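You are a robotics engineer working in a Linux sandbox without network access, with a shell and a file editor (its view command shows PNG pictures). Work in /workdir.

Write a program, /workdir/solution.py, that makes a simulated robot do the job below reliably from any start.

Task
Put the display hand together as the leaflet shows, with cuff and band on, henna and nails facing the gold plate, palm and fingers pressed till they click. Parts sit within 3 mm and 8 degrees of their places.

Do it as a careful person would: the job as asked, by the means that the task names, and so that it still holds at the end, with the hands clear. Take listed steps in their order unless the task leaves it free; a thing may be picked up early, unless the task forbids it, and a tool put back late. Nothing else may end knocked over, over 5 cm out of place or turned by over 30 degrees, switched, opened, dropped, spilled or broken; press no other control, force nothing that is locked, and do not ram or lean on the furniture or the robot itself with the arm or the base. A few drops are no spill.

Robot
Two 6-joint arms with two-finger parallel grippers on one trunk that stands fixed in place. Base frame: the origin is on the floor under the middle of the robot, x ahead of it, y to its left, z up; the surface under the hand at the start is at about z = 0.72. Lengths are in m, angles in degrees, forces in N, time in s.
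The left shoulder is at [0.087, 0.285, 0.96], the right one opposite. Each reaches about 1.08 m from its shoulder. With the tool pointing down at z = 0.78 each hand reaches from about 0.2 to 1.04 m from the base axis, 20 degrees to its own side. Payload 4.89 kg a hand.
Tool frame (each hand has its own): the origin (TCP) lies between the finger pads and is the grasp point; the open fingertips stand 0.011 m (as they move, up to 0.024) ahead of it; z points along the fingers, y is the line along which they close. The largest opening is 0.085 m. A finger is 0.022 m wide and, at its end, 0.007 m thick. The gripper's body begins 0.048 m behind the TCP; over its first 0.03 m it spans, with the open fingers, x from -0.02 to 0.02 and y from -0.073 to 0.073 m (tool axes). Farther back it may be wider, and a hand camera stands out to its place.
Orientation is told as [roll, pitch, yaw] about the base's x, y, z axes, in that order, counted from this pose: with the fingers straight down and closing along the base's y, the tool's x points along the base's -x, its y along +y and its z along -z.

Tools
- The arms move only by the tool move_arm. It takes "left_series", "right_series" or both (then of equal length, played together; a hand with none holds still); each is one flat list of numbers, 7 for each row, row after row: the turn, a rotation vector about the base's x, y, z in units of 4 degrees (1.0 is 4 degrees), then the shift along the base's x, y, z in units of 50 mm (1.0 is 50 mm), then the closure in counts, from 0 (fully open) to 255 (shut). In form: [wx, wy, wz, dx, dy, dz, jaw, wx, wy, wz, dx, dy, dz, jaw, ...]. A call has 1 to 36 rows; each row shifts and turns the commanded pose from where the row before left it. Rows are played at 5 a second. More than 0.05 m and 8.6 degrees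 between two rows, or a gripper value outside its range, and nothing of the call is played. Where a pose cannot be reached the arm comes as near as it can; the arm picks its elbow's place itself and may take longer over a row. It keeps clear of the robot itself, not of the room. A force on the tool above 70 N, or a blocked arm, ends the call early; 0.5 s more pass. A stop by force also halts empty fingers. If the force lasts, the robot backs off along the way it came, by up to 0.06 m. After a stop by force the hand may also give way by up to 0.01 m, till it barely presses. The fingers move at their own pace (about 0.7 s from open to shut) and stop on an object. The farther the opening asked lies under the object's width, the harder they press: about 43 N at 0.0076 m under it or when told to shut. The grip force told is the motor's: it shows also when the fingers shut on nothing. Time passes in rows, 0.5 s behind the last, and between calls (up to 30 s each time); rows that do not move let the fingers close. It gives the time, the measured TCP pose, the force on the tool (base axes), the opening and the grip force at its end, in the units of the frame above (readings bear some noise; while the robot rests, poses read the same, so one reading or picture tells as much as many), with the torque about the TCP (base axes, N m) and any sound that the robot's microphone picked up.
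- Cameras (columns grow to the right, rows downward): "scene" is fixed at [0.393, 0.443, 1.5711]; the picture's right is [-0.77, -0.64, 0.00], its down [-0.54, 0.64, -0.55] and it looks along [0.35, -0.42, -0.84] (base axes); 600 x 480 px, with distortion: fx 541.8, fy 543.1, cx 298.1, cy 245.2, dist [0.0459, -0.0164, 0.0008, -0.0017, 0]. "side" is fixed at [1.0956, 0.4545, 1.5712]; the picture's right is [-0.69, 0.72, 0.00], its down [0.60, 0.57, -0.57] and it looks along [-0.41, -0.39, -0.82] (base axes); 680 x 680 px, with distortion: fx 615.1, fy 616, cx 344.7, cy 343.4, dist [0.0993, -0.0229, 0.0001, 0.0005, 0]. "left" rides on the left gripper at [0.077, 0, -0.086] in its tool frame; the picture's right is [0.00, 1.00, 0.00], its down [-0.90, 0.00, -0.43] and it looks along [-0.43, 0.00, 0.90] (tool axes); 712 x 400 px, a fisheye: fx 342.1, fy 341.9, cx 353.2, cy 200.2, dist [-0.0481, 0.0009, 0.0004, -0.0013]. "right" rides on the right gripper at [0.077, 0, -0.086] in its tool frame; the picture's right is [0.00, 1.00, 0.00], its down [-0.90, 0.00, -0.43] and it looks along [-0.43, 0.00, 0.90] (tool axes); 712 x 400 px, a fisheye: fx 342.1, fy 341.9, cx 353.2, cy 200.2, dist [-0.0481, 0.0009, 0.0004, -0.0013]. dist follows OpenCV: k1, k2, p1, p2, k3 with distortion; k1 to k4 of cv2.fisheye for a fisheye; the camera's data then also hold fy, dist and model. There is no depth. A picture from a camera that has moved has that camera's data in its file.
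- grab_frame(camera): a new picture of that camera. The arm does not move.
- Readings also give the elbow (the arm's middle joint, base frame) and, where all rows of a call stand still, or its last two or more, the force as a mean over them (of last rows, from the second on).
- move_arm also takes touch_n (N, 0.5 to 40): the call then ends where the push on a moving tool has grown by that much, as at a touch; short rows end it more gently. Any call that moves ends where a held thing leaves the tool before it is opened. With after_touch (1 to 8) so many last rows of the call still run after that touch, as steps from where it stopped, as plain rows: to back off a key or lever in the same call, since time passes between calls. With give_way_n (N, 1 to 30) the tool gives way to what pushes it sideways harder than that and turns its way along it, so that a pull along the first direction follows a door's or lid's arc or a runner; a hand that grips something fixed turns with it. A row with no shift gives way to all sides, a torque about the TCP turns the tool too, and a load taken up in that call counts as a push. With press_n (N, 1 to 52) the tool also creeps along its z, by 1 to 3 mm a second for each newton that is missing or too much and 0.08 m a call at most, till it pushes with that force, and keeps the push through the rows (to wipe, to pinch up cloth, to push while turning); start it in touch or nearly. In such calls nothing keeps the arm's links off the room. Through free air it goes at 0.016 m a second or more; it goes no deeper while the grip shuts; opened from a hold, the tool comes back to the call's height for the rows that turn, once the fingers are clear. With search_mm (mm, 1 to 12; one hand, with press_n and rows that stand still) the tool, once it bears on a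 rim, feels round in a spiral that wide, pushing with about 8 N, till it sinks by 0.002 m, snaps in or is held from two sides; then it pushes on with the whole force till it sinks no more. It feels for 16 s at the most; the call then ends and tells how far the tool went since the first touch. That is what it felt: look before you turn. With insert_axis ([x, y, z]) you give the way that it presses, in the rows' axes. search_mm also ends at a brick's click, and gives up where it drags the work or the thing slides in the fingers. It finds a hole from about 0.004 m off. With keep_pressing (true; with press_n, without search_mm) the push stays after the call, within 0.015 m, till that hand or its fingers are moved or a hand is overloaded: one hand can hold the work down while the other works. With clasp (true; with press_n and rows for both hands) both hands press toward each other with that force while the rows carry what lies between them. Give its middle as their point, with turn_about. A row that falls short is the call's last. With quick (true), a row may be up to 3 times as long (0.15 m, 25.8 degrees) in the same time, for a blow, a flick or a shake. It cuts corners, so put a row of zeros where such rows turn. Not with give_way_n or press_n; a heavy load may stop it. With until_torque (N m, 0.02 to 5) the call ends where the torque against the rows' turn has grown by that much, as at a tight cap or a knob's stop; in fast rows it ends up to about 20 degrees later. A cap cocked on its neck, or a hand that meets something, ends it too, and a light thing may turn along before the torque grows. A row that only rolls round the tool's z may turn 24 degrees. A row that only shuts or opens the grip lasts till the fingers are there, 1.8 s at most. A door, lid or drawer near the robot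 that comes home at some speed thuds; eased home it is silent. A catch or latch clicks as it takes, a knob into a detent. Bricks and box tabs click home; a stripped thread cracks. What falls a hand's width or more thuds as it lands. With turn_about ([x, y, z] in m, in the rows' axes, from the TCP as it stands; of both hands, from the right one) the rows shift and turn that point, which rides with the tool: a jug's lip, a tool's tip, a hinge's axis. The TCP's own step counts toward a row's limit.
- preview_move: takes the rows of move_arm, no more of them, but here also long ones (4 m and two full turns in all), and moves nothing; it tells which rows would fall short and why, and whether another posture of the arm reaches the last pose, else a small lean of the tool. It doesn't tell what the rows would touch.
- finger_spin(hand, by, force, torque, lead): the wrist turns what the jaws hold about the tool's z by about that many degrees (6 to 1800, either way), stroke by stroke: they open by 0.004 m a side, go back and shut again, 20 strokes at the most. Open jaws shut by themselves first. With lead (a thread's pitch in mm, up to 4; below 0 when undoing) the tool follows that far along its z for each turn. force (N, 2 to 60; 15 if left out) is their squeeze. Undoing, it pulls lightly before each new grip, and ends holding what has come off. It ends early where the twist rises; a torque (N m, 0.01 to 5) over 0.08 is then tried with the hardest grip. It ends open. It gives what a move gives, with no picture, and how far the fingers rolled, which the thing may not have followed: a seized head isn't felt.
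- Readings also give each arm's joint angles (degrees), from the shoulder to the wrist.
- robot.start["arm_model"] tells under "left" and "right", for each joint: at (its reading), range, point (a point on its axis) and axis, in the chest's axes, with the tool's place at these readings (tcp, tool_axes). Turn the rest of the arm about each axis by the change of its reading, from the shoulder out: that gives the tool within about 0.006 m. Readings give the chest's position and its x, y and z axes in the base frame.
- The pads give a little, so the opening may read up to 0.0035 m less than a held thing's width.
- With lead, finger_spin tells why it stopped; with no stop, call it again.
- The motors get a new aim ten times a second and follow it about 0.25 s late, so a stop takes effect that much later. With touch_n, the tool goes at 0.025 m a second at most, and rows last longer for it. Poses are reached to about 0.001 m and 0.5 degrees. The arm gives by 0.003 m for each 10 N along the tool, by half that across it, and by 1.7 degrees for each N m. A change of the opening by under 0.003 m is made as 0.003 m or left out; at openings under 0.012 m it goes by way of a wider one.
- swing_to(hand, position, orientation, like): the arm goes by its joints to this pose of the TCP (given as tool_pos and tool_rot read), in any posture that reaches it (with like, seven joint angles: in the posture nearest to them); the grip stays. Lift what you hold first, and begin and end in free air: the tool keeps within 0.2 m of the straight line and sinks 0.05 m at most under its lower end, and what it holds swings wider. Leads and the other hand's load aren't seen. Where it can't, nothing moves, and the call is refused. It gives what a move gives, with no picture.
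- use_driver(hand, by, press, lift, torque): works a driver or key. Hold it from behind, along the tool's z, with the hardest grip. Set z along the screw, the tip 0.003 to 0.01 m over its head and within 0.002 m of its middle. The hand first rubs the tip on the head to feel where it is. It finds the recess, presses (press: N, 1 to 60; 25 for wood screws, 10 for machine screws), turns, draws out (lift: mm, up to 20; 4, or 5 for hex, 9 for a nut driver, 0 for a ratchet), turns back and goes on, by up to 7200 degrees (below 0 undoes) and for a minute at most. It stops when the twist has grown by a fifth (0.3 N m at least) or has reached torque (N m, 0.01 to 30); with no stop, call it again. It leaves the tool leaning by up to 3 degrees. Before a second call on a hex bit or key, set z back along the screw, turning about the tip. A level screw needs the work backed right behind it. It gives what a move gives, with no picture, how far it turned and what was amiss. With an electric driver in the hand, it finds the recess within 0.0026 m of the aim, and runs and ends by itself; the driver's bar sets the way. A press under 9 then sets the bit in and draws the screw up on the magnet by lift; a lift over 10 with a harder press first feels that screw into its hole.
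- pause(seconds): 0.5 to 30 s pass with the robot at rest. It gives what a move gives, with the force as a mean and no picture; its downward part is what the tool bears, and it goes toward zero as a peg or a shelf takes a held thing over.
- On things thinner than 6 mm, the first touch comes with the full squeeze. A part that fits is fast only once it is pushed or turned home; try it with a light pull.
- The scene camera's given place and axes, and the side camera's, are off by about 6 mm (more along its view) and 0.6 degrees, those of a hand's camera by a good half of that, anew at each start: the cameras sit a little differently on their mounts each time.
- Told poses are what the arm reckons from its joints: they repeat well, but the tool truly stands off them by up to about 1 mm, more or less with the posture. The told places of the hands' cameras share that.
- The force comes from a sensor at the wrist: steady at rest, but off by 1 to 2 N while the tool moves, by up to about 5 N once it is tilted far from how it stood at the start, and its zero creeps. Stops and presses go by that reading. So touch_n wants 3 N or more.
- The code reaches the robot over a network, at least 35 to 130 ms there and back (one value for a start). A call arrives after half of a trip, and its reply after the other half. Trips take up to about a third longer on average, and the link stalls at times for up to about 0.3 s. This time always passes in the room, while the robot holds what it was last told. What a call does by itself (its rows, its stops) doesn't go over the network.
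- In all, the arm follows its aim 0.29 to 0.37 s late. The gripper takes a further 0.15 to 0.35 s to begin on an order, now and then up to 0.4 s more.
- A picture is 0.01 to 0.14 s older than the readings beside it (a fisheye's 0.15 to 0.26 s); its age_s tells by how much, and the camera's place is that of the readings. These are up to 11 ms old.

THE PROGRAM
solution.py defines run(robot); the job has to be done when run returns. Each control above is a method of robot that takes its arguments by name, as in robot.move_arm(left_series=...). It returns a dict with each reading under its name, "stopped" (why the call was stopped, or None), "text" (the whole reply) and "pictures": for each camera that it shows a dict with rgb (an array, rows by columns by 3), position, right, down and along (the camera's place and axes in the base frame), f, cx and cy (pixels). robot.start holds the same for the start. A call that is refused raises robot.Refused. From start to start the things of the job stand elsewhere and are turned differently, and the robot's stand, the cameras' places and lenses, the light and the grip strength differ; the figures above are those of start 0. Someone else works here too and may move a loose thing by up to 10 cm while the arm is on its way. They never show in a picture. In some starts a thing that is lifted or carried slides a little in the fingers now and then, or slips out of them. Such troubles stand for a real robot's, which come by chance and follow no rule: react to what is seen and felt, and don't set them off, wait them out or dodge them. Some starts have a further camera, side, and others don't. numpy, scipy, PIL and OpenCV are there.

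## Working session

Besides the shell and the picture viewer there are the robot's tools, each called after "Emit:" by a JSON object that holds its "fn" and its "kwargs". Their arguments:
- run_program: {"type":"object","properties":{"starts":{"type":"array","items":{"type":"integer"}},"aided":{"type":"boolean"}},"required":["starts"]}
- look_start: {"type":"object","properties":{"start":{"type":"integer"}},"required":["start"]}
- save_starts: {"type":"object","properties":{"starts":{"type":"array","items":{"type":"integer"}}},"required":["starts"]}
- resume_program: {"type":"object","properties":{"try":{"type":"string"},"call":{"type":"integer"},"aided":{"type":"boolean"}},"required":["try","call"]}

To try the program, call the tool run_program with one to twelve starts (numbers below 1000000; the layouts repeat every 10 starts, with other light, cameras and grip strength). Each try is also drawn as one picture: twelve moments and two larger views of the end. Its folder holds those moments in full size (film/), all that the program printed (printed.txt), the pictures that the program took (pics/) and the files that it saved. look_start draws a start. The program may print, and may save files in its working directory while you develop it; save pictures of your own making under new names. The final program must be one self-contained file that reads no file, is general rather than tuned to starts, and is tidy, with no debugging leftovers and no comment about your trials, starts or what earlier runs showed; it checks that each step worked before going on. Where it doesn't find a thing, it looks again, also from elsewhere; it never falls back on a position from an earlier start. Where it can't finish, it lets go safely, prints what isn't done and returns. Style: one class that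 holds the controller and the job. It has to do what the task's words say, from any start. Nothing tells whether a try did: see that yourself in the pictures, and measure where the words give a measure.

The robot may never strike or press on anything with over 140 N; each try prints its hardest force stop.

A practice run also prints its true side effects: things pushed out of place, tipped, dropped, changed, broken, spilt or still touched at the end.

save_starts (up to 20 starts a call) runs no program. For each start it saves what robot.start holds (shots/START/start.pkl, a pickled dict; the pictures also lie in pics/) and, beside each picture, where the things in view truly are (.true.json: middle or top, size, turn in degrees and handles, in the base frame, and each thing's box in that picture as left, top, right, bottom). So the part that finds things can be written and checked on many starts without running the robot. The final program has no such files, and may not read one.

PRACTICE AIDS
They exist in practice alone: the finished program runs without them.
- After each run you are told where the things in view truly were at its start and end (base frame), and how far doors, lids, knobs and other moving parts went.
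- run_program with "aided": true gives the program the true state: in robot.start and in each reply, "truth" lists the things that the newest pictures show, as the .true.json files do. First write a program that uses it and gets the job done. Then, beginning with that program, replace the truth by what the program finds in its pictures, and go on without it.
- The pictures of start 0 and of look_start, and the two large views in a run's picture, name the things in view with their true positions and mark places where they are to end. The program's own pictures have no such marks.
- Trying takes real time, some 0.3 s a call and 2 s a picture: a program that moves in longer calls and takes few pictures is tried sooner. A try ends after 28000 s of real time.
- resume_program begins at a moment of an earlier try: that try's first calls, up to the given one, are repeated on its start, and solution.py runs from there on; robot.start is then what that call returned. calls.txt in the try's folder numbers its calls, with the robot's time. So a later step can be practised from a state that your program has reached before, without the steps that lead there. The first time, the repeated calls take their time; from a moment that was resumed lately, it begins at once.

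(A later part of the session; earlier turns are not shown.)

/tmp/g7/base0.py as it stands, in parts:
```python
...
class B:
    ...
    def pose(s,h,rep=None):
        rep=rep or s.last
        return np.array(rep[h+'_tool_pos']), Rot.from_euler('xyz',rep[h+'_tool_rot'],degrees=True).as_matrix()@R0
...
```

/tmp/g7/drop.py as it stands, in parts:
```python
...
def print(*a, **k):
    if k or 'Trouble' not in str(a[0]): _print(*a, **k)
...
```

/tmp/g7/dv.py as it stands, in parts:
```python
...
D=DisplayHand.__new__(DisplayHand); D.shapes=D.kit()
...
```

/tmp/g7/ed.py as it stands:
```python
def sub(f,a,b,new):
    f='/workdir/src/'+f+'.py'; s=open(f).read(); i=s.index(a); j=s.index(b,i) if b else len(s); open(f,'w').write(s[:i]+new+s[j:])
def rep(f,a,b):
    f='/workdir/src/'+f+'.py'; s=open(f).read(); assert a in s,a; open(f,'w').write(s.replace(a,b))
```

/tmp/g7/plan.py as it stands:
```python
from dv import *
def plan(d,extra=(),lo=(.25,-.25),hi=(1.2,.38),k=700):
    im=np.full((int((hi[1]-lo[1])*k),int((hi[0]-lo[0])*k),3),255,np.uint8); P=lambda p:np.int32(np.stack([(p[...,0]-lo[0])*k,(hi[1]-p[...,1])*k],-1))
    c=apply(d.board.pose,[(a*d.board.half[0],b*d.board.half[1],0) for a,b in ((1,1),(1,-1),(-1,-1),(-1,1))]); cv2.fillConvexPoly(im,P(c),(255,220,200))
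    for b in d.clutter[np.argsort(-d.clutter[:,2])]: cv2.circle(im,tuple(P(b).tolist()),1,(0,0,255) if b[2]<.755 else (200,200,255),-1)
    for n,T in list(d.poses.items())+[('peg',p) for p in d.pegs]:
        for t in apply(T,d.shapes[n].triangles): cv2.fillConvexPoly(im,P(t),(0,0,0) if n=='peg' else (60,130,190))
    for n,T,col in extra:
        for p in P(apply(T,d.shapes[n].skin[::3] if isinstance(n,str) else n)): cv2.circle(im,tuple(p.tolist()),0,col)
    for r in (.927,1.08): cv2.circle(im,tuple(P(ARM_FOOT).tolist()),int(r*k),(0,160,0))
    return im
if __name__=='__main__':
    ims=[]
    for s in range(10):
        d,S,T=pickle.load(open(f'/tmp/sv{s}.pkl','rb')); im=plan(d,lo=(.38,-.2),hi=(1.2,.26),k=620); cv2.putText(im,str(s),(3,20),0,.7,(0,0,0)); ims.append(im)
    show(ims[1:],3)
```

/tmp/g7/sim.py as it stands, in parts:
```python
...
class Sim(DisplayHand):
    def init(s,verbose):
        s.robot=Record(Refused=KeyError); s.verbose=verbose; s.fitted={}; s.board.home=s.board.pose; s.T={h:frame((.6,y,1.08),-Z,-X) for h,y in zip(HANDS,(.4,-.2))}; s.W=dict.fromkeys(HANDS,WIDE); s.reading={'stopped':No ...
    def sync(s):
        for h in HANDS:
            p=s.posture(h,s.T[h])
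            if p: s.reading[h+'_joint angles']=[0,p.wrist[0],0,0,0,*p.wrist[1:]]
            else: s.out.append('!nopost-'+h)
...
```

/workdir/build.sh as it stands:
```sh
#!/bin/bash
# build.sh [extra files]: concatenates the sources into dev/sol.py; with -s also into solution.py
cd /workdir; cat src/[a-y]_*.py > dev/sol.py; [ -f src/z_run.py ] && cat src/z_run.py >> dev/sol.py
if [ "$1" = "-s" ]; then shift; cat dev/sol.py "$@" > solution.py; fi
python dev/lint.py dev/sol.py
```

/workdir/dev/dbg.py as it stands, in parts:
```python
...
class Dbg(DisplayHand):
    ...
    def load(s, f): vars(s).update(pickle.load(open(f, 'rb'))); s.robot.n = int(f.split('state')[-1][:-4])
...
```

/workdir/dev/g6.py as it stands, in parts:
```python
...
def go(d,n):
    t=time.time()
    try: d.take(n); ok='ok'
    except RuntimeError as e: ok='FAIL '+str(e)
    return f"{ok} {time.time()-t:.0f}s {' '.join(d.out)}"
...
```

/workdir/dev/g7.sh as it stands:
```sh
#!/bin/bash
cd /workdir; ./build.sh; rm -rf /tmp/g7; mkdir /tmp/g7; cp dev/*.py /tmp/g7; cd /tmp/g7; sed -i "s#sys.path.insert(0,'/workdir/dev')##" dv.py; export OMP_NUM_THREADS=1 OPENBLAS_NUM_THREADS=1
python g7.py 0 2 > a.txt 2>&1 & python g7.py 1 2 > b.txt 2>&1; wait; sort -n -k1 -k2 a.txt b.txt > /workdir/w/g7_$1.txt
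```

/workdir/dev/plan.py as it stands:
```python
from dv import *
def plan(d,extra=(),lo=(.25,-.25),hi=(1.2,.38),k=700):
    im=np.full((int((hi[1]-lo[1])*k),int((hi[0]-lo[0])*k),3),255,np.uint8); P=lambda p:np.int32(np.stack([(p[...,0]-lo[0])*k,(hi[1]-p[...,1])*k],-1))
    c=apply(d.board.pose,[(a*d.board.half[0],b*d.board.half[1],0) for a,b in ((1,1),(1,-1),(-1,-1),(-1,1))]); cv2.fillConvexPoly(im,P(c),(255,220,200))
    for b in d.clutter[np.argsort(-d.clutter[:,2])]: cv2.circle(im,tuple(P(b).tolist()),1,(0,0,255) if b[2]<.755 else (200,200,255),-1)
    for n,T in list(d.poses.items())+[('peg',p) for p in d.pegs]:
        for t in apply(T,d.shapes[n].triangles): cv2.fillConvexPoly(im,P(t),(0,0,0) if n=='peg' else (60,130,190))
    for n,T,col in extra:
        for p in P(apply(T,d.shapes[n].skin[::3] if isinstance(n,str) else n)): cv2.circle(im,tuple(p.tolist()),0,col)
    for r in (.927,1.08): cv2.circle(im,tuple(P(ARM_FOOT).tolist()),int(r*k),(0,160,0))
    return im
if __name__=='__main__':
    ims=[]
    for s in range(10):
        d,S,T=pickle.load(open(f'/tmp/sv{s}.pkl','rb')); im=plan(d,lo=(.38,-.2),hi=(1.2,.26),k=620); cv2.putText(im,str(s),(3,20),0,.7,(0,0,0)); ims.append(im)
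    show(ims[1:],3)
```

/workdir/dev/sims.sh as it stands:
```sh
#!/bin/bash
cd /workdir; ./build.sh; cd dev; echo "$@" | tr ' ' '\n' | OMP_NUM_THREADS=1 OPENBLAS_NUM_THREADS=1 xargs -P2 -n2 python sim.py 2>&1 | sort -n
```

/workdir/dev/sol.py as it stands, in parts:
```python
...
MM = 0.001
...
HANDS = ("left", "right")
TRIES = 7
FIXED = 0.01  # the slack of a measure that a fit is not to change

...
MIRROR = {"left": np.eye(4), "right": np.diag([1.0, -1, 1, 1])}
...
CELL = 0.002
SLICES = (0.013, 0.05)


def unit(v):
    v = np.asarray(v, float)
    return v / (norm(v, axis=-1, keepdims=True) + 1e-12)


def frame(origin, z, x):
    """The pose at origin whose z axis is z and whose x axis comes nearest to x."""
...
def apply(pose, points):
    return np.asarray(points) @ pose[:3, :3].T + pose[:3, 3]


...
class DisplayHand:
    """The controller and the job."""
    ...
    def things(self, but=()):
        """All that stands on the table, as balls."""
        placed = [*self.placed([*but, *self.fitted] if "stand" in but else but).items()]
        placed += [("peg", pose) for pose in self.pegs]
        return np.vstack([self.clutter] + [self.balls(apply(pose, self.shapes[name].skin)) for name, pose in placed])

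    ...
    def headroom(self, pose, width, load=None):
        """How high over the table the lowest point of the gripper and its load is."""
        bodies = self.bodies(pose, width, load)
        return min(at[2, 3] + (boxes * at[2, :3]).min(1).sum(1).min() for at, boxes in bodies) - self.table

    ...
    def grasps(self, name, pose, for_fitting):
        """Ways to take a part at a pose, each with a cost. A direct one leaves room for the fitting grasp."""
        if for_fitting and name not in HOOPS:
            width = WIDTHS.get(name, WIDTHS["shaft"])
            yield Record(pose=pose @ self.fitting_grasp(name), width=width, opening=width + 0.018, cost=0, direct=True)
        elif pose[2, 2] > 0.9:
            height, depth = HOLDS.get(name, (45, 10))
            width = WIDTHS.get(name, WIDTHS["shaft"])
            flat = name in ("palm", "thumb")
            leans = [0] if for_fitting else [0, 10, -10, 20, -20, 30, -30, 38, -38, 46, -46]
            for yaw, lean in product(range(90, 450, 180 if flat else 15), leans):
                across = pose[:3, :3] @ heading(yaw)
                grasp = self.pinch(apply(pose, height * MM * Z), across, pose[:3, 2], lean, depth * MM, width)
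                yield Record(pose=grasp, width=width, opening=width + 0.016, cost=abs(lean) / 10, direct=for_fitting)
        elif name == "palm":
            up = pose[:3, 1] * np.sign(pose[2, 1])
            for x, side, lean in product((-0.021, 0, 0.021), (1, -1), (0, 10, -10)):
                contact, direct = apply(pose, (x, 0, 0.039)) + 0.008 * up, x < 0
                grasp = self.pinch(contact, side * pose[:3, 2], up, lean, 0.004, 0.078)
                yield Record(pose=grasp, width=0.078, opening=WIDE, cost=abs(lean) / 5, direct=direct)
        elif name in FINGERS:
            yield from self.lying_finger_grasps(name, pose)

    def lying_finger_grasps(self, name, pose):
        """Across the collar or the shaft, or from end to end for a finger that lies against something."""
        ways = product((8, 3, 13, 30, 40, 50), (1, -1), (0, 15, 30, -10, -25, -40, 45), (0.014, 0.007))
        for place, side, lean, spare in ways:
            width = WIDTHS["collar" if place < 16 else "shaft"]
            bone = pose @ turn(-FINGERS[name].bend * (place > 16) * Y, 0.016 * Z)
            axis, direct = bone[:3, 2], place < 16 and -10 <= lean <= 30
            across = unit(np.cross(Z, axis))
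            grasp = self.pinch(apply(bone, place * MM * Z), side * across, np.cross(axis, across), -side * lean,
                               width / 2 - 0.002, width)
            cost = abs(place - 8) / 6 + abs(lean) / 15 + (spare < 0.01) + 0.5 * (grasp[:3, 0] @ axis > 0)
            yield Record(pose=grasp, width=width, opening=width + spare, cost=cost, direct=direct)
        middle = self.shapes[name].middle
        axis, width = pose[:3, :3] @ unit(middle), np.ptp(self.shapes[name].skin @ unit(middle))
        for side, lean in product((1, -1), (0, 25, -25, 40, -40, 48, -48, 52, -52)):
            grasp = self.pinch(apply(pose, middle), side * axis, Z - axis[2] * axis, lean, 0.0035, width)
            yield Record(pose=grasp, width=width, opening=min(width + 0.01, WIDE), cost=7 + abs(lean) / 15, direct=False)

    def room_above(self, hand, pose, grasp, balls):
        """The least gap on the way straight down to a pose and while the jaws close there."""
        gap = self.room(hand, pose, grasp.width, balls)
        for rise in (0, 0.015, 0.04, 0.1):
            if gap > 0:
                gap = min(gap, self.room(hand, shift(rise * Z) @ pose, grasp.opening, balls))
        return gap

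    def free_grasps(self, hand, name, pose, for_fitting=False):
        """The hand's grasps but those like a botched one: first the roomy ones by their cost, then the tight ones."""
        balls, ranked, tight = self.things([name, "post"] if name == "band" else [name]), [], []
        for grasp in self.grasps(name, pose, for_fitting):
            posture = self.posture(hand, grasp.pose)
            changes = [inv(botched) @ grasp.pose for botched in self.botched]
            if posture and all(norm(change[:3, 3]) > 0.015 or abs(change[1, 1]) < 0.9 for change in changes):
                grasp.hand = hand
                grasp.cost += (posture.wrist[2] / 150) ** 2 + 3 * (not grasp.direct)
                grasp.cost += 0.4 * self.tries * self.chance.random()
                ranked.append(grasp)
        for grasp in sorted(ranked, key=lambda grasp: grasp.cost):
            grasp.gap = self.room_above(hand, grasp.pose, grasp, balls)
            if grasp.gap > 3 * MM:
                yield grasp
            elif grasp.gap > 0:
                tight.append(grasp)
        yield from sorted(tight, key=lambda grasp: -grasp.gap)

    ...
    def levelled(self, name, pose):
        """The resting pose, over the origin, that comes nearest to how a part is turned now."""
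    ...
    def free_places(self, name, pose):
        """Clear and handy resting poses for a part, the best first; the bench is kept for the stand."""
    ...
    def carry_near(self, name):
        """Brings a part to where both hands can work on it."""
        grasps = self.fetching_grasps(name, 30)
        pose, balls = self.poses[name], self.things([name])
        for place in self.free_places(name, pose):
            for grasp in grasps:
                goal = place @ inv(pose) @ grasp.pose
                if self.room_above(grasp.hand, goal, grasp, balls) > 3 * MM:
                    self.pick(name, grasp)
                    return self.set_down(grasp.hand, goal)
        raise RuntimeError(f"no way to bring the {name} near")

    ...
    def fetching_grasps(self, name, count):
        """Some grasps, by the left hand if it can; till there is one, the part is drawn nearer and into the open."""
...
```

Emit:
{"fn": "resume_program", "kwargs": {"try": "033_start77", "call": 1554, "aided": true}}

```text
start 77: the program ran to its end; ended at 3911 s after 360 calls; force stops 0; side effects: none; picture: runs/034_start77/film.png
truly, at the start (base frame, m): wrist stand middle [0.911, 0.088, 0.766], turned -82.0 degrees; jewelled cuff middle [0.717, 0.183, 0.732], turned -13.0 degrees; wedding band middle [1.04, 0.09, 0.741], turned 180.0 degrees; wooden palm middle [0.91, -0.052, 0.739], turned -108.0 degrees; wooden thumb middle [0.47, -0.037, 0.735], turned -57.0 degrees; wooden index finger middle [0.536, 0.062, 0.735], turned 45.0 degrees; wooden middle finger middle [0.61, 0.09, 0.768], turned 100.0 degrees; wooden ring finger middle [0.789, -0.005, 0.735], turned 3.0 degrees; wooden little finger middle [0.729, -0.062, 0.735], turned 23.0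 degrees; display hand leaflet middle [0.781, -0.242, 0.853], turned 180.0 degrees; teal pile middle [0.321, -0.088, 0.77], turned 0.0 degrees; folded baby t-shirt middle [0.323, -0.081, 0.75], turned 1.0 degrees; folded baby t-shirt middle [0.321, -0.085, 0.73], turned -1.0 degrees; blue felt board middle [0.79, 0.02, 0.731], turned 180.0 degrees
truly, at the end (base frame, m): wrist stand middle [0.461, 0.29, 0.759], turned 176.0 degrees; jewelled cuff middle [0.461, 0.291, 0.748], turned -168.0 degrees; wedding band middle [0.818, 0.003, 0.737], turned -95.0 degrees; wooden palm middle [0.473, 0.289, 0.831], turned 176.0 degrees; wooden thumb middle [0.561, -0.138, 0.728], turned 49.0 degrees; wooden index finger middle [0.34, 0.089, 0.728], turned 180.0 degrees; wooden middle finger middle [0.61, 0.09, 0.768], turned 100.0 degrees; wooden ring finger middle [0.719, 0.07, 0.735], turned -180.0 degrees; wooden little finger middle [0.773, 0.071, 0.735], turned -91.0 degrees; teal pile middle [0.315, -0.089, 0.77], turned 0.0 degrees; folded baby t-shirt middle [0.323, -0.081, 0.75], turned 1.0 degrees; folded baby t-shirt middle [0.321, -0.085, 0.73], turned -1.0 degrees
1602 thumb true [0.561, -0.138, 0.728] 110 found ([0.562, -0.139, 0.729], 109)
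Trouble: no way to bring the thumb near.
Trouble: no way to bring the thumb near.
False
1652 index true [0.539, 0.066, 0.735] 92 found ([0.539, 0.067, 0.736], 92)
1653 pick index left 0.0718 0.0069 2
Trouble: the index slipped out of the left hand.
1723 pick index left 0.018 0.016 3
True
1747 little true [0.707, -0.134, 0.728] 93 found ([0.707, -0.132, 0.728], 92)
1748 pick little left 0.0598 0.0013 40
Trouble: the little slipped out of the left hand.
1818 pick little left 0.018 0.0467 1
Trouble: the little slipped out of the left hand.
False
1839 ring true [0.789, -0.005, 0.735] 92 found ([0.789, -0.004, 0.735], 92)
1840 pick ring left 0.018 0.0171 2
True
1908 thumb true [0.561, -0.138, 0.728] 110 found ([0.562, -0.138, 0.729], 110)
1908 index true [0.34, 0.089, 0.728] 92 found ([0.34, 0.09, 0.729], 91)
1908 little true [0.773, 0.071, 0.735] 93 found ([0.774, 0.073, 0.735], 93)
1908 ring true [0.719, 0.07, 0.735] 92 found ([0.72, 0.072, 0.735], 92)
```

```bash
cd /workdir; grep -v " found \| stand stand" runs/034_start77/log.txt | cut -c1-160; grep "found index\|found little" runs/034_start77/log.txt | cut -c1-100; python - <<'E'
import pickle,glob,sys
sys.path.insert(0,'dev')
from dv import *
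for i in range(94,125):
    try: n,g,V,a,k,r,T,P=pickle.load(open(f'runs/034_start77/fit{i}.pkl','rb'))
    except Exception as e: continue
    print(i,n,T['index']['centre'] if 'index' in T else None,T['little']['centre'] if 'little' in T else None)
E
```

```text
1603 f95 STATE
1603 f95 STEP ('thumb',) 3278 1600
1603 f95 TROUBLE no way to bring the thumb near
1652 f96 TROUBLE no way to bring the thumb near
1653 f96 STATE
1653 f96 STEP ('index',) 3409 1756
1661 f97 confirm index err[-0.4  0.2  0.7] yaw 3.2/61 tilt 92.2/92 0.8665
1665 f99 confirm index err[-0.4  0.3  1.3] yaw 60.0/61 tilt 92.0/92 0.8464
1671 f99 hold index 0.0729 [-2.   0.1  3.2]
1674 f99 TROUBLE the index slipped out of the left hand
1731 f101 confirm index err[ 1.  -0.5  0.1] yaw 82.6/83 tilt 92.2/92 0.7588
1735 f103 confirm index err[ 1.1 -0.5  0.5] yaw 82.5/83 tilt 91.7/92 0.7719
1741 f103 hold index 0.0175 [-2.4 -0.2  0.1]
1745 f103 set_down index [ 0.1  -0.09 -0.32]
1748 f103 STATE
1748 f103 STEP ('little',) 3604 1961
1754 f104 confirm little err[-0.7  1.1  0.9] yaw -37.0/85 tilt 91.9/93 0.7261
1758 f106 confirm little err[-0.8  1.4  1.1] yaw 83.9/85 tilt 92.4/93 0.5127
1764 f106 hold little 0.0611 [-1.9 -1.6  0.5]
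1768 f106 TROUBLE the little slipped out of the left hand
1826 f108 confirm little err[-0.1  1.3  0.9] yaw -62.9/-61 tilt 91.8/93 0.7431
1830 f110 confirm little err[-0.   1.1  1.3] yaw -82.1/-61 tilt 92.7/93 0.751
1836 f110 hold little 0.0175 [-3.1 -0.2  0.4]
1839 f110 TROUBLE the little slipped out of the left hand
1840 f110 STATE
1840 f110 STEP ('ring',) 3791 2167
1845 f111 confirm ring err[0.1 0.5 0.6] yaw 2.2/3 tilt 91.9/92 0.7975
1849 f113 confirm ring err[0.1 0.3 1.4] yaw 2.1/3 tilt 91.9/92 0.7754
1855 f113 hold ring 0.0175 [-3.  -0.6  0.2]
1860 f113 set_down ring [-0.54  0.29  0.13]
1602 f95 found index err[0.3 0.8 0.9] yaw -19.5/61 tilt 91.4/92 0.9243 1.336
1602 f95 found little err[ 0.1 -0.1  2. ] yaw 86.1/85 tilt 90.4/93 0.5677 0.9196
1652 f96 found index err[0.1 0.8 2. ] yaw 7.5/61 tilt 91.9/92 0.9187 1.33
1652 f96 found little err[-0.1  1.6  0.3] yaw 33.0/85 tilt 93.2/93 0.6193 0.9683
1723 f100 found index err[0.7 0.4 1.2] yaw 83.1/83 tilt 92.6/92 0.7897 1.197
1723 f100 found little err[0.1 1.9 0.5] yaw -31.7/85 tilt 92.3/93 0.5991 0.9524
1818 f107 found little err[0.2 1.5 0.7] yaw -60.1/-61 tilt 91.3/93 0.9081 1.331
1818 f107 found index err[-0.   0.6  0.6] yaw -179.8/180 tilt 92.1/92 0.8603 1.266
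1908 f114 found little err[1.2 1.5 2.1] yaw -90.7/-91 tilt 92.7/93 0.8603 1.306
1908 f114 found index err[-0.   0.6  0.3] yaw 179.8/180 tilt 91.1/92 0.8559 1.261
95 stand [0.539, 0.066, 0.735] [0.707, -0.134, 0.728]
96 stand [0.539, 0.066, 0.735] [0.707, -0.134, 0.728]
97 index [0.539, 0.066, 0.735] [0.707, -0.134, 0.728]
98 index [0.539, 0.066, 0.735] [0.707, -0.134, 0.728]
99 index [0.539, 0.066, 0.735] [0.707, -0.134, 0.728]
100 stand [0.38, 0.135, 0.728] [0.707, -0.134, 0.728]
101 index [0.38, 0.135, 0.728] [0.707, -0.134, 0.728]
102 index [0.38, 0.135, 0.728] [0.707, -0.134, 0.728]
103 index [0.38, 0.135, 0.728] [0.707, -0.134, 0.728]
104 little [0.34, 0.089, 0.728] [0.707, -0.134, 0.728]
105 little [0.34, 0.089, 0.728] [0.707, -0.134, 0.728]
106 little [0.34, 0.089, 0.728] [0.707, -0.134, 0.728]
107 stand [0.34, 0.089, 0.728] [0.705, 0.073, 0.735]
108 little [0.34, 0.089, 0.728] [0.705, 0.073, 0.735]
109 little [0.34, 0.089, 0.728] [0.705, 0.073, 0.735]
110 little [0.34, 0.089, 0.728] [0.705, 0.073, 0.735]
111 ring [0.34, 0.089, 0.728] [0.773, 0.071, 0.735]
112 ring [0.34, 0.089, 0.728] [0.773, 0.071, 0.735]
113 ring [0.34, 0.089, 0.728] [0.773, 0.071, 0.735]
114 stand [0.34, 0.089, 0.728] [0.773, 0.071, 0.735]
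```

```bash
cd /workdir/dev; cat > g13.py <<'E'
from sim import *
d=DisplayHand.__new__(Sim); vars(d).update(pickle.load(open('/workdir/runs/034_start77/state1603.pkl','rb'))); F=d.fitted; home=d.board.home; d.shapes=D.shapes; d.init(False); d.fitted=F; d.botched=[]
n='thumb'; pose=d.poses[n]; balls=d.things([n])
G=d.fetching_grasps(n,30); print([(g.hand,round(g.width*1000),float(round(g.gap*1000,1)),round(np.degrees(np.arccos(-g.pose[2,2]))),float(round(g.cost,1))) for g in G])
print(pose, d.levelled(n,pose))
for place in islice(d.free_places(n,pose),30):
    print(place[:3,3],place[:3,2],[float(round(1000*d.room_above(g.hand,place@inv(pose)@g.pose,g,balls),1)) for g in G], [float(round(1000*d.headroom(place@inv(pose)@g.pose,g.width),1)) for g in G])
E
python g13.py
```

```text
[('right', 58, 1.2, 49, 14.0)]
[[ 0.32  0.04 -0.95  0.59]
 [ 0.31 -0.95  0.06 -0.14]
 [-0.89 -0.31 -0.32  0.73]
 [ 0.    0.    0.    1.  ]] [[ 0.34  0.05 -0.94  0.03]
 [ 0.02 -1.   -0.04  0.  ]
 [-0.94  0.   -0.34  0.01]
 [ 0.    0.    0.    1.  ]]
[0.67 0.07 0.74] [ 0.94  0.   -0.34] [-1000.0] [-30.4]
[0.67 0.09 0.74] [ 0.94  0.   -0.34] [-1000.0] [-30.4]
[0.29 0.15 0.73] [ 0.94  0.   -0.34] [-1000.0] [-37.4]
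[0.33 0.09 0.73] [ 0.94  0.   -0.34] [-1000.0] [-37.4]
[0.68 0.05 0.74] [ 0.66  0.66 -0.34] [-1000.0] [-30.4]
[0.68 0.07 0.74] [ 0.66  0.66 -0.34] [-1000.0] [-30.4]
[0.3  0.13 0.73] [ 0.66  0.66 -0.34] [-1000.0] [-37.4]
[0.34 0.07 0.73] [ 0.66  0.66 -0.34] [-1000.0] [-37.4]
[0.68 0.09 0.74] [ 0.66 -0.66 -0.34] [-1000.0] [-30.4]
[0.68 0.11 0.74] [ 0.66 -0.66 -0.34] [-1000.0] [-30.4]
[0.3  0.17 0.73] [ 0.66 -0.66 -0.34] [-1000.0] [-37.4]
[0.34 0.11 0.73] [ 0.66 -0.66 -0.34] [-1000.0] [-37.4]
[0.7  0.04 0.74] [-0.    0.94 -0.34] [-1000.0] [-30.4]
[0.7  0.06 0.74] [-0.    0.94 -0.34] [-1000.0] [-30.4]
[0.32 0.12 0.73] [-0.    0.94 -0.34] [-1000.0] [-37.4]
[0.36 0.06 0.73] [-0.    0.94 -0.34] [-1000.0] [-37.4]
[0.7  0.1  0.74] [ 0.   -0.94 -0.34] [-1000.0] [-30.4]
[0.7  0.12 0.74] [ 0.   -0.94 -0.34] [-1000.0] [-30.4]
[0.32 0.18 0.73] [ 0.   -0.94 -0.34] [-1000.0] [-37.4]
[0.36 0.12 0.73] [ 0.   -0.94 -0.34] [-1000.0] [-37.4]
[0.72 0.05 0.74] [-0.66  0.66 -0.34] [-1000.0] [-30.4]
[0.72 0.07 0.74] [-0.66  0.66 -0.34] [-1000.0] [-30.4]
[0.34 0.13 0.73] [-0.66  0.66 -0.34] [-1000.0] [-37.4]
[0.38 0.07 0.73] [-0.66  0.66 -0.34] [-1000.0] [-37.4]
[0.72 0.09 0.74] [-0.66 -0.66 -0.34] [-1000.0] [-30.4]
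[0.72 0.11 0.74] [-0.66 -0.66 -0.34] [-1000.0] [-30.4]
[0.34 0.17 0.73] [-0.66 -0.66 -0.34] [-1000.0] [-37.4]
[0.38 0.11 0.73] [-0.66 -0.66 -0.34] [-1000.0] [-37.4]
[0.73 0.07 0.74] [-0.94 -0.   -0.34] [-1000.0] [-30.4]
[0.73 0.09 0.74] [-0.94 -0.   -0.34] [-1000.0] [-30.4]
```

```bash
cd /workdir/dev; python - <<'E'
from ed import *
rep('a_head',"TRIES = 7\n","TRIES = 7\n")
rep('a_head','''def unit(v):''','''# A way to take a part. A direct grasp leaves room for the fitting grasp; an endwise one is the last resort.
Grasp = partial(Record, direct=False, endwise=False)


def unit(v):''')
rep('a_head','''SLICES = (0.013, 0.05)


''','''SLICES = (0.013, 0.05)

''')
rep('i_handle',"yield Record(pose=","yield Grasp(pose=")
rep('i_handle','"""Ways to take a part at a pose, each with a cost. A direct one leaves room for the fitting grasp."""','"""Ways to take a part at a pose, each with a cost."""')
rep('i_handle',"cost=7 + abs(lean) / 15, direct=False)","cost=abs(lean) / 15, endwise=True)")
rep('i_handle',"if grasp.gap > 3 * MM:\n","if grasp.gap > 3 * MM and not grasp.endwise:\n")
rep('i_handle',"key=lambda grasp: -grasp.gap)","key=lambda grasp: (grasp.endwise, -grasp.gap))")
rep('i_handle',"""        for place in self.free_places(name, pose):
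""","""        hanging = frame((0, 0, 0), -Z, -X) @ inv(grasps[0].pose) @ pose
        for place in self.free_places(name, hanging if grasps[0].endwise else pose):
""")
E
cd ..; ./build.sh; cd dev; cat > g13.py <<'E'
from sim import *
from g6 import go
for f in ('034_start77/state1603','033_start77/state1551'):
  for n in ('thumb','little','ring','index'):
    d=DisplayHand.__new__(Sim); vars(d).update(pickle.load(open(f'/workdir/runs/{f}.pkl','rb'))); F=d.fitted; home=d.board.home; d.shapes=D.shapes; d.init(False); d.fitted=F; d.botched=[]; d.tries=0
    if f[2]=='3': k=len(d.leaflet); d.clutter[:k,:3]-=MM*np.array([0,.81,.59])
    for h in HANDS: d.T[h]=MIRROR[h]@frame((0.42,0.5,1.05),-Z,-X)@MIRROR[h]
    d.sync(); print(f,n,go(d,n),flush=True)
E
python g13.py
```

```text
034_start77/state1603 thumb ok 4s r:thumb(49,1) @0.72,0.09 l:thumb(1,44)
034_start77/state1603 little ok 2s l:little(48,1) @0.72,0.05 l:little(2,40)
034_start77/state1603 ring ok 1s l:ring(1,17)
034_start77/state1603 index ok 2s l:index(1,7) @0.38,0.09 l:index(2,35)
033_start77/state1551 thumb ok 2s l:thumb(41,1) @0.69,0.07 l:thumb(20,47)
033_start77/state1551 little ok 4s r:little(52,1) @0.72,0.10 l:little(2,37)
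033_start77/state1551 ring ok 2s l:ring(52,1) @0.76,0.07 l:ring(2,43)
033_start77/state1551 index ok 2s l:index(42,1) @0.72,0.03 l:index(2,38)
```

```bash
cd /workdir/dev; cat > /tmp/q.py <<'E'
from sim import *
d=DisplayHand.__new__(Sim); vars(d).update(pickle.load(open('/workdir/runs/034_start77/state1603.pkl','rb'))); F=d.fitted; home=d.board.home; d.shapes=D.shapes; d.init(False); d.fitted=F; d.botched=[]; d.tries=0
n='index'; pose=d.poses[n]; balls=d.things([n])
for h in HANDS: print([(round(g.width*1000),float(round(g.gap*1000,1)),round(np.degrees(np.arccos(-g.pose[2,2]))),float(round(g.cost,1)),g.direct) for g in islice(d.free_grasps(h,n,pose),12)])
print([apply(inv(pose),p[:3,3])*1000 for p in d.pegs])
E
PYTHONPATH=. python /tmp/q.py; cd ..; dev/sims.sh 0 1 2 3 4 5 6 7 8 9 | cut -c1-420
```

```text
0 8 13s 3203 l:index(27,2) @0.34,0.05 l:stand(0,45) @0.46,0.29 l:band(38,42) @0.58,0.03 l:cuff(10,19) @0.70,0.09 r:cuff(0,31) l:palm(10,20) l:thumb(0,8) l:index(2,50) r:middle(0,43) l:ring(3,4) @0.35,0.07 l:ring(2,50) l:little(2,33) r:band(0,34)
1 8 10s 2977 l:stand(0,42) @0.46,0.27 l:band(38,21) @0.58,0.03 l:cuff(20,9) @0.72,0.07 r:cuff(0,41) l:palm(2,20) l:thumb(2,15) l:index(2,9) r:middle(0,43) l:ring(13,5) l:little(2,15) r:band(0,38)
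2 8 9s 2872 l:stand(0,44) @0.46,0.27 l:band(38,37) @0.70,0.07 l:cuff(21,10) @0.34,0.09 r:cuff(0,39) l:palm(0,15) l:thumb(1,5) l:index(11,3) r:middle(0,43) l:ring(3,22) l:little(2,9) r:band(0,49)
3 8 15s 3178 l:stand(0,43) @0.46,0.27 l:band(38,40) @0.70,0.07 l:cuff(0,5) @0.34,0.09 r:cuff(0,39) ldrag-palm[-104.   60.]lean35 l:palm(1,15) l:thumb(1,33) l:index(2,13) r:middle(0,43) l:ring(2,5) l:little(0,4) @0.60,0.01 l:little(2,36) r:band(0,49)
4 8 15s 3018 l:stand(0,47) @0.46,0.27 l:band(46,32) @0.56,0.05 l:cuff(10,26) @0.72,0.07 r:cuff(0,36) ldrag-palm[-104.   60.]lean35 l:palm(0,35) l:thumb(0,8) l:index(10,5) r:middle(0,43) l:ring(3,50) l:little(1,5) r:band(0,19)
5 8 17s 3189 l:index(8,5) @0.34,0.15 l:stand(0,43) @0.46,0.27 l:band(38,41) @0.58,0.03 l:cuff(10,44) @0.72,0.07 r:cuff(0,41) PULL ldrag-palm[-120.    0.]lean50 ldrag-palm[-92.  77.]lean35 l:palm(1,50) l:thumb(13,6) l:index(2,50) r:middle(0,43) l:ring(3,11) l:little(2,15) r:band(0,39)
6 8 18s 3441 l:index(2,13) @0.34,0.07 l:stand(0,49) @0.46,0.27 l:ring(3,42) @0.72,0.03 l:band(46,16) @0.58,0.05 l:cuff(11,22) @0.78,-0.03 r:cuff(0,10) ldrag-palm[-35.   0.]lean50 ldrag-palm[-120.    0.]lean43 !nopost-left ldrag-palm[-104.   60.]lean35 l:palm(1,37) l:thumb(10,4) l:index(2,50) r:middle(0,43) l:ring(2,38) l:little(1,8) @0.73,0.04 l:little(2,41) r:band(0,32)
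7 8 12s 3008 l:stand(10,50) @0.46,0.27 l:band(38,41) @0.70,0.09 l:cuff(9,10) @0.34,0.11 r:cuff(0,50) ldrag-palm[-41. 113.]lean35 l:palm(2,48) l:thumb(0,24) l:index(1,43) r:middle(0,43) l:ring(2,26) l:little(2,18) r:band(0,37)
8 8 10s 3040 l:index(1,4) @0.37,0.07 l:stand(0,40) @0.46,0.27 l:band(38,27) @0.70,0.07 l:cuff(0,7) @0.30,0.21 r:cuff(0,49) l:palm(11,50) l:thumb(1,9) l:index(2,24) r:middle(0,43) l:ring(3,24) l:little(2,5) r:band(0,20)
9 8 15s 3039 l:stand(0,50) @0.46,0.27 l:band(38,41) @0.58,0.03 l:cuff(11,20) @0.34,0.09 r:cuff(0,39) ldrag-palm[-118.  -21.]lean50 ldrag-palm[-77.  92.]lean35 l:palm(0,38) l:thumb(2,29) l:index(1,6) r:middle(0,43) l:ring(2,3) l:little(2,50) r:band(0,39)Traceback (most recent call last):
  File "/tmp/q.py", line 1, in <module>
    from sim import *
  File "/workdir/dev/sim.py", line 2, in <module>
    from dv import *
  File "/workdir/dev/dv.py", line 2, in <module>
    from sol import *
  File "/workdir/dev/sol.py", line 13, in <module>
    import cv2
ModuleNotFoundError: No module named 'cv2'
```

```bash
cd /workdir/dev; cp /tmp/q.py q.py; python q.py; cd ..; (dev/g7.sh e > /dev/null 2>&1 &); ls w/g7*
```

```text
[(15, 6.6, 1, 6.7, False), (15, 4.5, 11, 7.3, False), (15, 6.6, 1, 7.7, False), (15, 8.5, 14, 7.7, False), (15, 4.5, 11, 8.3, False), (15, 16.6, 1, 8.3, False), (15, 8.5, 14, 8.7, False), (15, 11.0, 11, 9.0, False), (15, 16.6, 1, 9.3, False), (15, 18.2, 14, 9.3, False), (15, 11.0, 11, 10.0, False), (15, 11.3, 1, 10.0, False)]
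[(15, 6.6, 1, 6.8, False), (15, 4.5, 11, 7.5, False), (15, 6.6, 1, 7.8, False), (15, 6.6, 1, 7.8, False), (15, 8.5, 14, 7.8, False), (15, 4.5, 11, 8.5, False), (15, 16.6, 1, 8.5, False), (15, 4.5, 11, 8.5, False), (15, 8.5, 14, 8.8, False), (15, 6.6, 1, 8.8, False), (15, 8.5, 14, 8.8, False), (15, 9.5, 29, 8.9, False)]
[array([ -9.33, -14.29,   9.7 ]), array([ -5.44,  12.21, 174.13]), array([ -6.62,  86.59, 129.81]), array([-8.6 , 68.34, 45.48]), array([   3.4 , -110.61,  536.07]), array([   2.9 , -101.86,  515.81]), array([ -7.7 , -50.23,  91.97]), array([ -7.71, -49.74,  91.89]), array([ -7.7 , -50.34,  91.98]), array([ -7.71, -49.8 ,  91.78]), array([ -7.71, -49.99,  91.83]), array([ -7.7 , -50.12,  91.98]), array([ -7.71, -49.58,  91.68]), array([ -7.71, -49.76,  91.86]), array([ -7.71, -49.81,  91.89]), array([ -7.71, -49.95,  91.86]), array([ -7.7 , -49.96,  91.98]), array([ -7.71, -49.86,  91.94]), array([ -7.71, -49.89,  91.84]), array([ -7.71, -49.9 ,  91.83]), array([ -7.7 , -49.71,  92.04]), array([ -7.71, -49.81,  91.93]), array([ -7.7 , -49.87,  92.01]), array([ -7.7 , -49.98,  92.08]), array([ -7.71, -49.97,  91.93]), array([ -7.71, -49.74,  91.94]), array([ -7.71, -50.07,  91.97]), array([ -7.71, -49.96,  91.89])]
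w/g7_blond.txt
w/g7_warm_part.txt
```

```bash
cd /workdir; sed -n 200,390p src/h_find.py
```

```text
    def raised(self, pose):
        """Whether a band with this pose is as high over the board as on its post."""
        return self.off_board(pose[:3, 3]) < 0 and pose[2, 2] > 0.9 and pose[2, 3] > self.table + FELT + POST / 2

    def gilded(self, pose, views):
        """Whether the views show gold where a band with this pose would be, which tells it from its bare post."""
        rims = product(range(0, 360, 10), ((9.6, 8), (10.7, 6), (10.7, 2)))
        points, colours = apply(pose, [(radius * heading(angle) + z * Z) * MM for angle, (radius, z) in rims]), []
        for view in views:
            pixels = self.project(view, points)
            triangles = np.vstack([view.screens, apply(pose, self.shapes["band"].triangles)])
            seen = self.framed(view, pixels) & ~self.hidden(view.pose[:3, 3], points, triangles)
            colours += list(self.colours(view, pixels[None])[0, seen])
        return bool(colours) and np.median([(green + 12) / (blue + 12) for _, green, blue in colours]) > 1.035

    def unexplained(self, wood):
        """A wood map without the parts that have been found; others may lie on the stand's base."""
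        for name, pose in self.placed(["post", *self.fitted]).items():
            above = pose[2, 3] + BASE + MM if name == "stand" else 0
            wood = wood * (cv2.dilate(self.footprint(name, pose, WORK_AREA[0], wood.shape, above), None) == 0)
        return wood

    def allot(self, found):
        """Of candidates for several parts, those that suit best together, one part to a spot; then all the others."""
        found = sorted((each for each in found if each.share > 0.4 and not self.overlaps(each.name, each.pose)),
                       key=lambda each: -each.score)
        middles = np.array([apply(each.pose, self.shapes[each.name].middle) for each in found])
        scores, best = np.zeros((len(self.shapes), len(found))), {}
        for each, middle in zip(found, middles):
            cell = list(self.shapes).index(each.name), np.argmax(norm(middles - middle, axis=1) < 0.014)
            scores[cell] = best.setdefault(cell, each).score ** 4
        chosen = [best[cell] for cell in zip(*linear_sum_assignment(scores, maximize=True)) if cell in best]
        return sorted(chosen, key=lambda each: -each.score) + found

    def find_parts(self, views, names):
        """Finds the named parts in pictures of the whole table, the large ones first; no two may overlap."""
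        grid = self.grid(*WORK_AREA, CELL)
        free = cKDTree(self.leaflet[self.leaflet[:, 2] > self.table + 0.015, :2]).query(grid)[0] > 0.006
        spots = np.dstack([grid, 0 * free])
        off_rim = self.off_board(spots) + RIM / 2
        slices = [(SLICES[0] + (BASE - FELT) * self.over_base(spots), np.where(off_rim < -RIM, -0.2, 0.05)),
                  (SLICES[1], 0.05)]
        maps = [self.wood_map(views, grid, height, least) * free for height, least in slices]
        maps[0][np.abs(off_rim) < RIM / 2 + CELL] *= 0.4
        for group in (["stand"], ["palm"], ["cuff", *FINGERS], ["band"]):
            left_over = [self.unexplained(wood) for wood in maps]
            found = [each for name in group if name in names for each in self.candidates(name, views, grid, left_over)]
            for each in self.allot(found):
                if each.name not in self.poses and not self.overlaps(each.name, each.pose):
                    self.poses[each.name] = self.rested(each.name, each.pose)
                    self.log("found", each.name, each.pose, each.share, each.score)

    def find_stand(self, views, before):
        """Finds the stand, first where it was before; if it was moved, it is taken to be turned as little as can be."""
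        if before is None:
            self.find_parts(views, ["stand"])
            return self.face_plate(views)
        self.poses["stand"] = before
        self.poses["stand"], share = self.fit(self.shapes["stand"], before, views, (4, 4, FIXED, FIXED, FIXED, 4),
                                              screens=self.screens(["stand"]))
        self.log("stand", "stand", self.poses["stand"], share)
        if share < 0.45:
            del self.poses["stand"]
            self.find_parts(views, ["stand"])
            if self.place("stand")[:3, 0] @ before[:3, 0] < 0:
                self.poses["stand"] = self.poses["stand"] @ turn(180 * Z)

    def survey(self, views=None):
        """Finds everything on the table anew."""
        if not views:
            views = self.overview("left", SIGHTS["left"]) + self.overview("right", BEHIND)
        self.find_board(views)
        before, self.poses = self.poses, {name: self.poses[name] for name in self.poses.keys() & {"post"}}
        try:
            self.find_stand(views, before.get("stand"))
        except RuntimeError:
            self.poses = before
            raise
        for view, name in product(views, self.fitted):
            bounds = np.array([[self.shapes[name].low, self.shapes[name].high]])
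            view.screens = np.vstack([view.screens, self.box_triangles(self.place(name), bounds)])
        self.find_parts(views, [name for name in PARTS if name not in self.fitted])
        self.find_pegs(views)
        for name in list(self.poses):
            self.note_holder(name)
        self.map_clutter(views)

    def note_holder(self, name):
        """A band that lies raised over the board tells where its post is, and a finger that stands there, its peg."""
        pose = self.poses[name]
        if name in FINGERS and self.upright(name) and self.off_board(pose[:3, 3]) < 0:
            self.pegs.append(pose)
        elif name == "band" and self.raised(pose):
            self.poses["post"] = shift(pose[:3, 3])

    def find_pegs(self, views):
        """Finds the board's pegs. Those seen before are kept, since a part may have come to lie against one."""
        grid = self.grid(*WORK_AREA, CELL)
        wood = self.unexplained(self.wood_map(views, grid, SLICES[0], -0.25))
        wood[self.off_board(np.dstack([grid, wood])) > -0.015] = 0
        pegs = [each.pose for each in self.candidates("peg", views, grid, [wood], self.screens()) if each.score > 0.82]
        pegs += [old for old in self.pegs if all(norm((old - new)[:3, 3]) > 0.01 for new in pegs)]
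        self.pegs = [peg for peg in pegs if not self.overlaps("peg", peg, 0.5)]

    def screens(self, but=()):
        return [apply(pose, self.shapes[name].triangles) for name, pose in self.placed(but).items()]

    def face_plate(self, views):
        """Turns the stand's pose round if the gold plate is on its other side. Tells whether the views show that."""
        evidence = 0
        for view, (sign, yaw) in product(views, ((1, 0), (-1, 180))):
            pose = self.place("stand") @ turn(yaw * Z)
            points = apply(pose, [[(x * MM, -0.05, z * MM) for x in range(-50, 51, 2)] for z in (8, 10, 12)])
            pixels = self.project(view, points)
            squareness = unit(points[1, 25] - view.pose[:3, 3]) @ pose[:3, 1]
            covered = self.hidden(view.pose[:3, 3], points[1], view.screens).any()
            if squareness > 0.15 and self.framed(view, pixels).all() and not covered:
                colours = self.colours(view, pixels).mean(0)
                yellow = (colours[:, 1] - colours[:, 2]) / (colours.sum(1) + 15)
                evidence += sign * squareness * (yellow[16:35].mean() - yellow[np.r_[:8, -8:0]].mean() - 0.04)
        if evidence < 0:
            self.poses["stand"] = self.poses["stand"] @ turn(180 * Z)
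        return abs(evidence) > 0.01

    @staticmethod
    def nail_likeness(colours, name):
        """How surely colours are those of a finger's nail, by their hue as it departs from the wood's."""
        hue = np.log((colours[..., ::2] + 12) / (colours[..., 1:2] + 12)) - WOOD_HUE
        way = heading(FINGERS[name].nail)[:2]
        return np.clip((hue @ way - 0.2) / 0.25, 0, 1) * np.clip((unit(hue) @ way - 0.8) / 0.1, 0, 1)

    def fingertip_sights(self, end, views):
        """Rays at a fingertip (point in mm and way, in the tip's frame), their colours and where they meet wood."""
        window, sights = self.grid((-0.012,) * 2, (0.012,) * 2, 0.4 * MM), []
        for view in views:
            eye = view.pose[:3, 3]
            points = end[:3, 3] + window @ frame(eye, end[:3, 3] - eye, view.pose[:3, 0])[:3, :2].T
            pixels = self.project(view, points)
            seen = self.framed(view, pixels)
            seen[seen] = ~self.hidden(eye, points[seen], view.screens)
            sights.append((points[seen], unit(points[seen] - eye), self.colours(view, pixels)[seen]))
        points, ways, colours = map(np.concatenate, zip(*sights))
        points, ways, wood = apply(inv(end), points) / MM, ways @ end[:3, :3], np.full(len(points), -40.0)
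        for _ in range(40):
            at = points + wood[:, None] * ways
            wood += np.minimum(norm(np.maximum(at * [1, 1, 0.91], [-np.inf, -np.inf, 0]), axis=1) - 6.95, 5)
        return points, ways, colours, wood

    def face_nail(self, name, pose, views):
        """Rolls a finger's pose till its nail covers the nail-coloured pixels. Returns it and how well they agree."""
        finger = FINGERS[name]
        end = pose @ turn(-finger.bend * Y, 0.016 * Z) @ shift((finger.length - 8.4) * MM * Z)
        points, ways, colours, wood = self.fingertip_sights(end, views)

        def nail(roll):
            local = np.diag(1 / np.append(NAIL_SIZE, 1)) @ inv(turn(roll * Z) @ shift(NAIL_PLACE))
            start, way = apply(local, points), ways @ local[:3, :3].T
            a, b = np.sum(way * way, 1), np.sum(start * way, 1)
            inside = 1 - np.sum(start * start, 1) + b * b / a
            entry = -b / a - np.sqrt(np.maximum(inside, 0) / a)
            return np.clip(0.5 + 3 * inside, 0, 1) * np.clip(0.5 + 3 * (wood - entry), 0, 1)

        covers = {roll: nail(roll) for roll in range(-180, 180, 6) if abs(roll) < 30 or not finger.bend}
        likeness = self.nail_likeness(colours, name) * np.max(list(covers.values()), 0)
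        agreement, roll = max((2 * cover @ likeness / (cover @ cover + likeness @ likeness + 10), roll)
                              for roll, cover in covers.items())
        if agreement < 0.25:
            return pose, agreement
        # The border between varnish and wood tells the roll best, whatever is behind the finger.
        weights = np.where(wood < 15, 1, 0.03)
        pure = [np.average(colours, 0, weights * share + 1e-9)
                for share in (covers[roll] * likeness, (1 - covers[roll]) * (1 - likeness) * (wood < 15))]
        amounts = np.maximum(colours @ np.linalg.pinv(pure), 1e-6)
        varnish = np.where(wood < 15, amounts[:, 0] / amounts.sum(1), likeness)
        roll = min(roll + np.arange(-12, 12.1, 0.5), key=lambda roll: weights @ (nail(roll) - varnish) ** 2)
        return end @ turn(roll * Z) @ inv(end) @ pose, agreement

    def overlaps(self, name, pose, share=0.16):
        """Whether this share of a part with this pose would be inside or close under other things."""
        mine = apply(pose, self.shapes[name].skin)
        others = np.vstack([mine[:0], *(apply(at, self.shapes[other].skin) for other, at in self.placed().items())])
        column = np.array([2, 2, 15]) * MM
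        return np.mean(cKDTree(others / column).query((mine + 0.018 * Z) / column, p=np.inf)[0] < 1) > share
```

```bash
cd /workdir
cat dev/g7.py; cat dev/final.py; sleep 500; wc -l /tmp/g7/a.txt /tmp/g7/b.txt w/g7_blond.txt
```

```text
"""Replays all saved surveys; prints those with a loose part missed. usage: g7.py part parts"""
from g4 import *
import os
jobs=[]
for r in sorted(glob.glob('/workdir/runs/02[59]_start*')+glob.glob('/workdir/runs/031_start*')):
    last=None
    for l in (open(r+'/log.txt') if os.path.exists(r+'/log.txt') else []):
        w=l.split()
        if w[2]=='TROUBLE': why=' '.join(w[3:])
        if w[2]=='STEP': why='step'+w[0]
        if w[2]=='stand' and why!=last: jobs.append((r.split('/')[-1],int(w[1][1:]))); last=why
k,n=map(int,sys.argv[1:3]); tot=0
for run,i in jobs[k::n]:
    try: d,f,txt=replay(run,i)
    except RuntimeError as e: print(run[-2:],i,'ERR',e,flush=True); continue
    except IndexError: continue
    out=[]; tot+=1
    for m in PARTS:
        if m in d.fitted: continue
        T=f.truth[m]; c=np.array(T['centre'])
        if c[2]>.8 or (m=='cuff' and norm(c[:2]-d.poses['stand'][:2,3])<.01): out+=[f"(phantom {m})"]*int(m in d.poses and norm(d.middle(m)-c)>.03); continue
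        e=norm(d.middle(m)-c)/MM if m in d.poses else 999; tilt=np.degrees(np.arccos(abs(d.poses[m][2,2]).clip(-1,1))) if m in d.poses else -1
        if e>4 or abs(tilt-min(T['tilt'],180-T['tilt']))>10: out.append(f"{m} e{e:.0f} t{tilt:.0f}/{T['tilt']} {c.round(2).tolist()}")
    if out: print(run[-2:],i,'; '.join(out),flush=True)
print('total',tot)
"""Writes the final program (dev/sol.py without the log calls) to the given path and lints it."""
import re,sys,ast
s=open('/workdir/dev/sol.py').read()
s=s.replace('\n    def log(self, *items):\n        pass\n','')
s=re.sub(r'^ *self\.log\(.*\)\n','',s,flags=re.M)
open(sys.argv[1],'w').write(s)
t=ast.parse(s)
for f in ast.walk(t):
    if isinstance(f,ast.FunctionDef):
        st={n.id for n in ast.walk(f) if isinstance(n,ast.Name) and isinstance(n.ctx,ast.Store)}|{a.arg for a in f.args.args}
        ld={n.id for n in ast.walk(f) if isinstance(n,ast.Name) and isinstance(n.ctx,ast.Load)}
        if st-ld-{'_'}: print(f.name,'unused',st-ld-{'_'})
print(len(s.split('\n')),'lines', 'log' if '.log("' in s else '')
   6 /tmp/g7/a.txt
   5 /tmp/g7/b.txt
  43 w/g7_blond.txt
  54 total
```

```bash
cd /workdir; for i in $(seq 57); do [ -f w/g7_e.txt ] && break; sleep 10; done; wc -l /tmp/g7/a.txt /tmp/g7/b.txt
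```

```text
 15 /tmp/g7/a.txt
 11 /tmp/g7/b.txt
 26 total
```

```bash
cd /workdir; for i in $(seq 57); do [ -f w/g7_e.txt ] && break; sleep 10; done; wc -l /tmp/g7/a.txt /tmp/g7/b.txt
```

```text
 15 /tmp/g7/a.txt
 11 /tmp/g7/b.txt
 26 total
```

```bash
cd /workdir; for i in $(seq 57); do [ -f w/g7_e.txt ] && break; sleep 10; done; diff <(cut -c1-150 w/g7_blond.txt) <(cut -c1-150 w/g7_e.txt) | grep '^[<>]'
```

```text
< total 105
< total 107
< 42 37 index e999 t-1/91 [0.55, 0.16, 0.73]
< 43 29 little e999 t-1/91 [0.55, -0.12, 0.73]
< 43 103 thumb e1 t69/79 [0.38, 0.13, 0.73]
< 43 236 band e540 t10/0 [0.5, 0.23, 0.74]
< 44 97 middle e999 t-1/0 [0.5, 0.24, 0.78]
< 44 146 middle e999 t-1/0 [0.5, 0.24, 0.78]
< 44 150 middle e999 t-1/0 [0.5, 0.24, 0.78]
< 44 156 middle e11 t8/0 [0.5, 0.24, 0.78]
< 44 181 band e2 t5/31 [0.55, 0.17, 0.73]
< 44 185 middle e999 t-1/0 [0.5, 0.24, 0.78]
< 44 189 middle e8 t9/0 [0.5, 0.24, 0.78]; band e482 t0/90 [0.55, 0.17, 0.73]
< 47 59 thumb e22 t0/89 [0.55, 0.24, 0.73]
< 47 64 thumb e999 t-1/89 [0.55, 0.24, 0.73]
< 47 136 thumb e999 t-1/89 [0.55, 0.24, 0.73]; (phantom little)
< 48 39 palm e10 t83/78 [0.48, 0.2, 0.75]
< 48 119 (phantom thumb); index e999 t-1/92 [0.57, 0.28, 0.73]
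< 48 144 (phantom thumb); index e28 t0/92 [0.57, 0.28, 0.73]
< 48 175 (phantom thumb); index e28 t0/92 [0.57, 0.28, 0.73]
< 50 45 ERR the stand is not to be seen
< 51 183 (phantom band)
< 52 30 palm e999 t-1/90 [0.24, 0.34, 0.73]
< 53 35 thumb e267 t69/89 [0.8, -0.04, 0.74]; little e267 t88/91 [0.55, -0.12, 0.73]
> total 92
> total 92
< 64 96 middle e999 t-1/0 [0.61, 0.09, 0.77]
< 64 109 index e39 t85/0 [0.5, 0.24, 0.78]
< 64 210 (phantom band)
< 67 7 ERR the stand is not to be seen
< 68 6 middle e999 t-1/0 [0.61, 0.09, 0.77]
< 69 16 middle e999 t-1/0 [0.61, 0.09, 0.77]
> 73 215 (phantom band)
> 78 40 palm e999 t-1/90 [0.85, 0.64, 0.01]
> 78 45 palm e999 t-1/90 [0.85, 0.64, 0.01]
> 79 127 middle e999 t-1/92 [0.17, 0.82, 0.01]
> 79 149 middle e969 t0/92 [0.17, 0.82, 0.01]
> 79 167 middle e999 t-1/92 [0.17, 0.82, 0.01]
> 79 177 middle e999 t-1/92 [0.17, 0.82, 0.01]
> 79 182 middle e999 t-1/92 [0.17, 0.82, 0.01]
> 79 202 middle e999 t-1/92 [0.17, 0.82, 0.01]
> 79 220 middle e999 t-1/92 [0.17, 0.82, 0.01]; (phantom band)
> 80 200 (phantom band)
```

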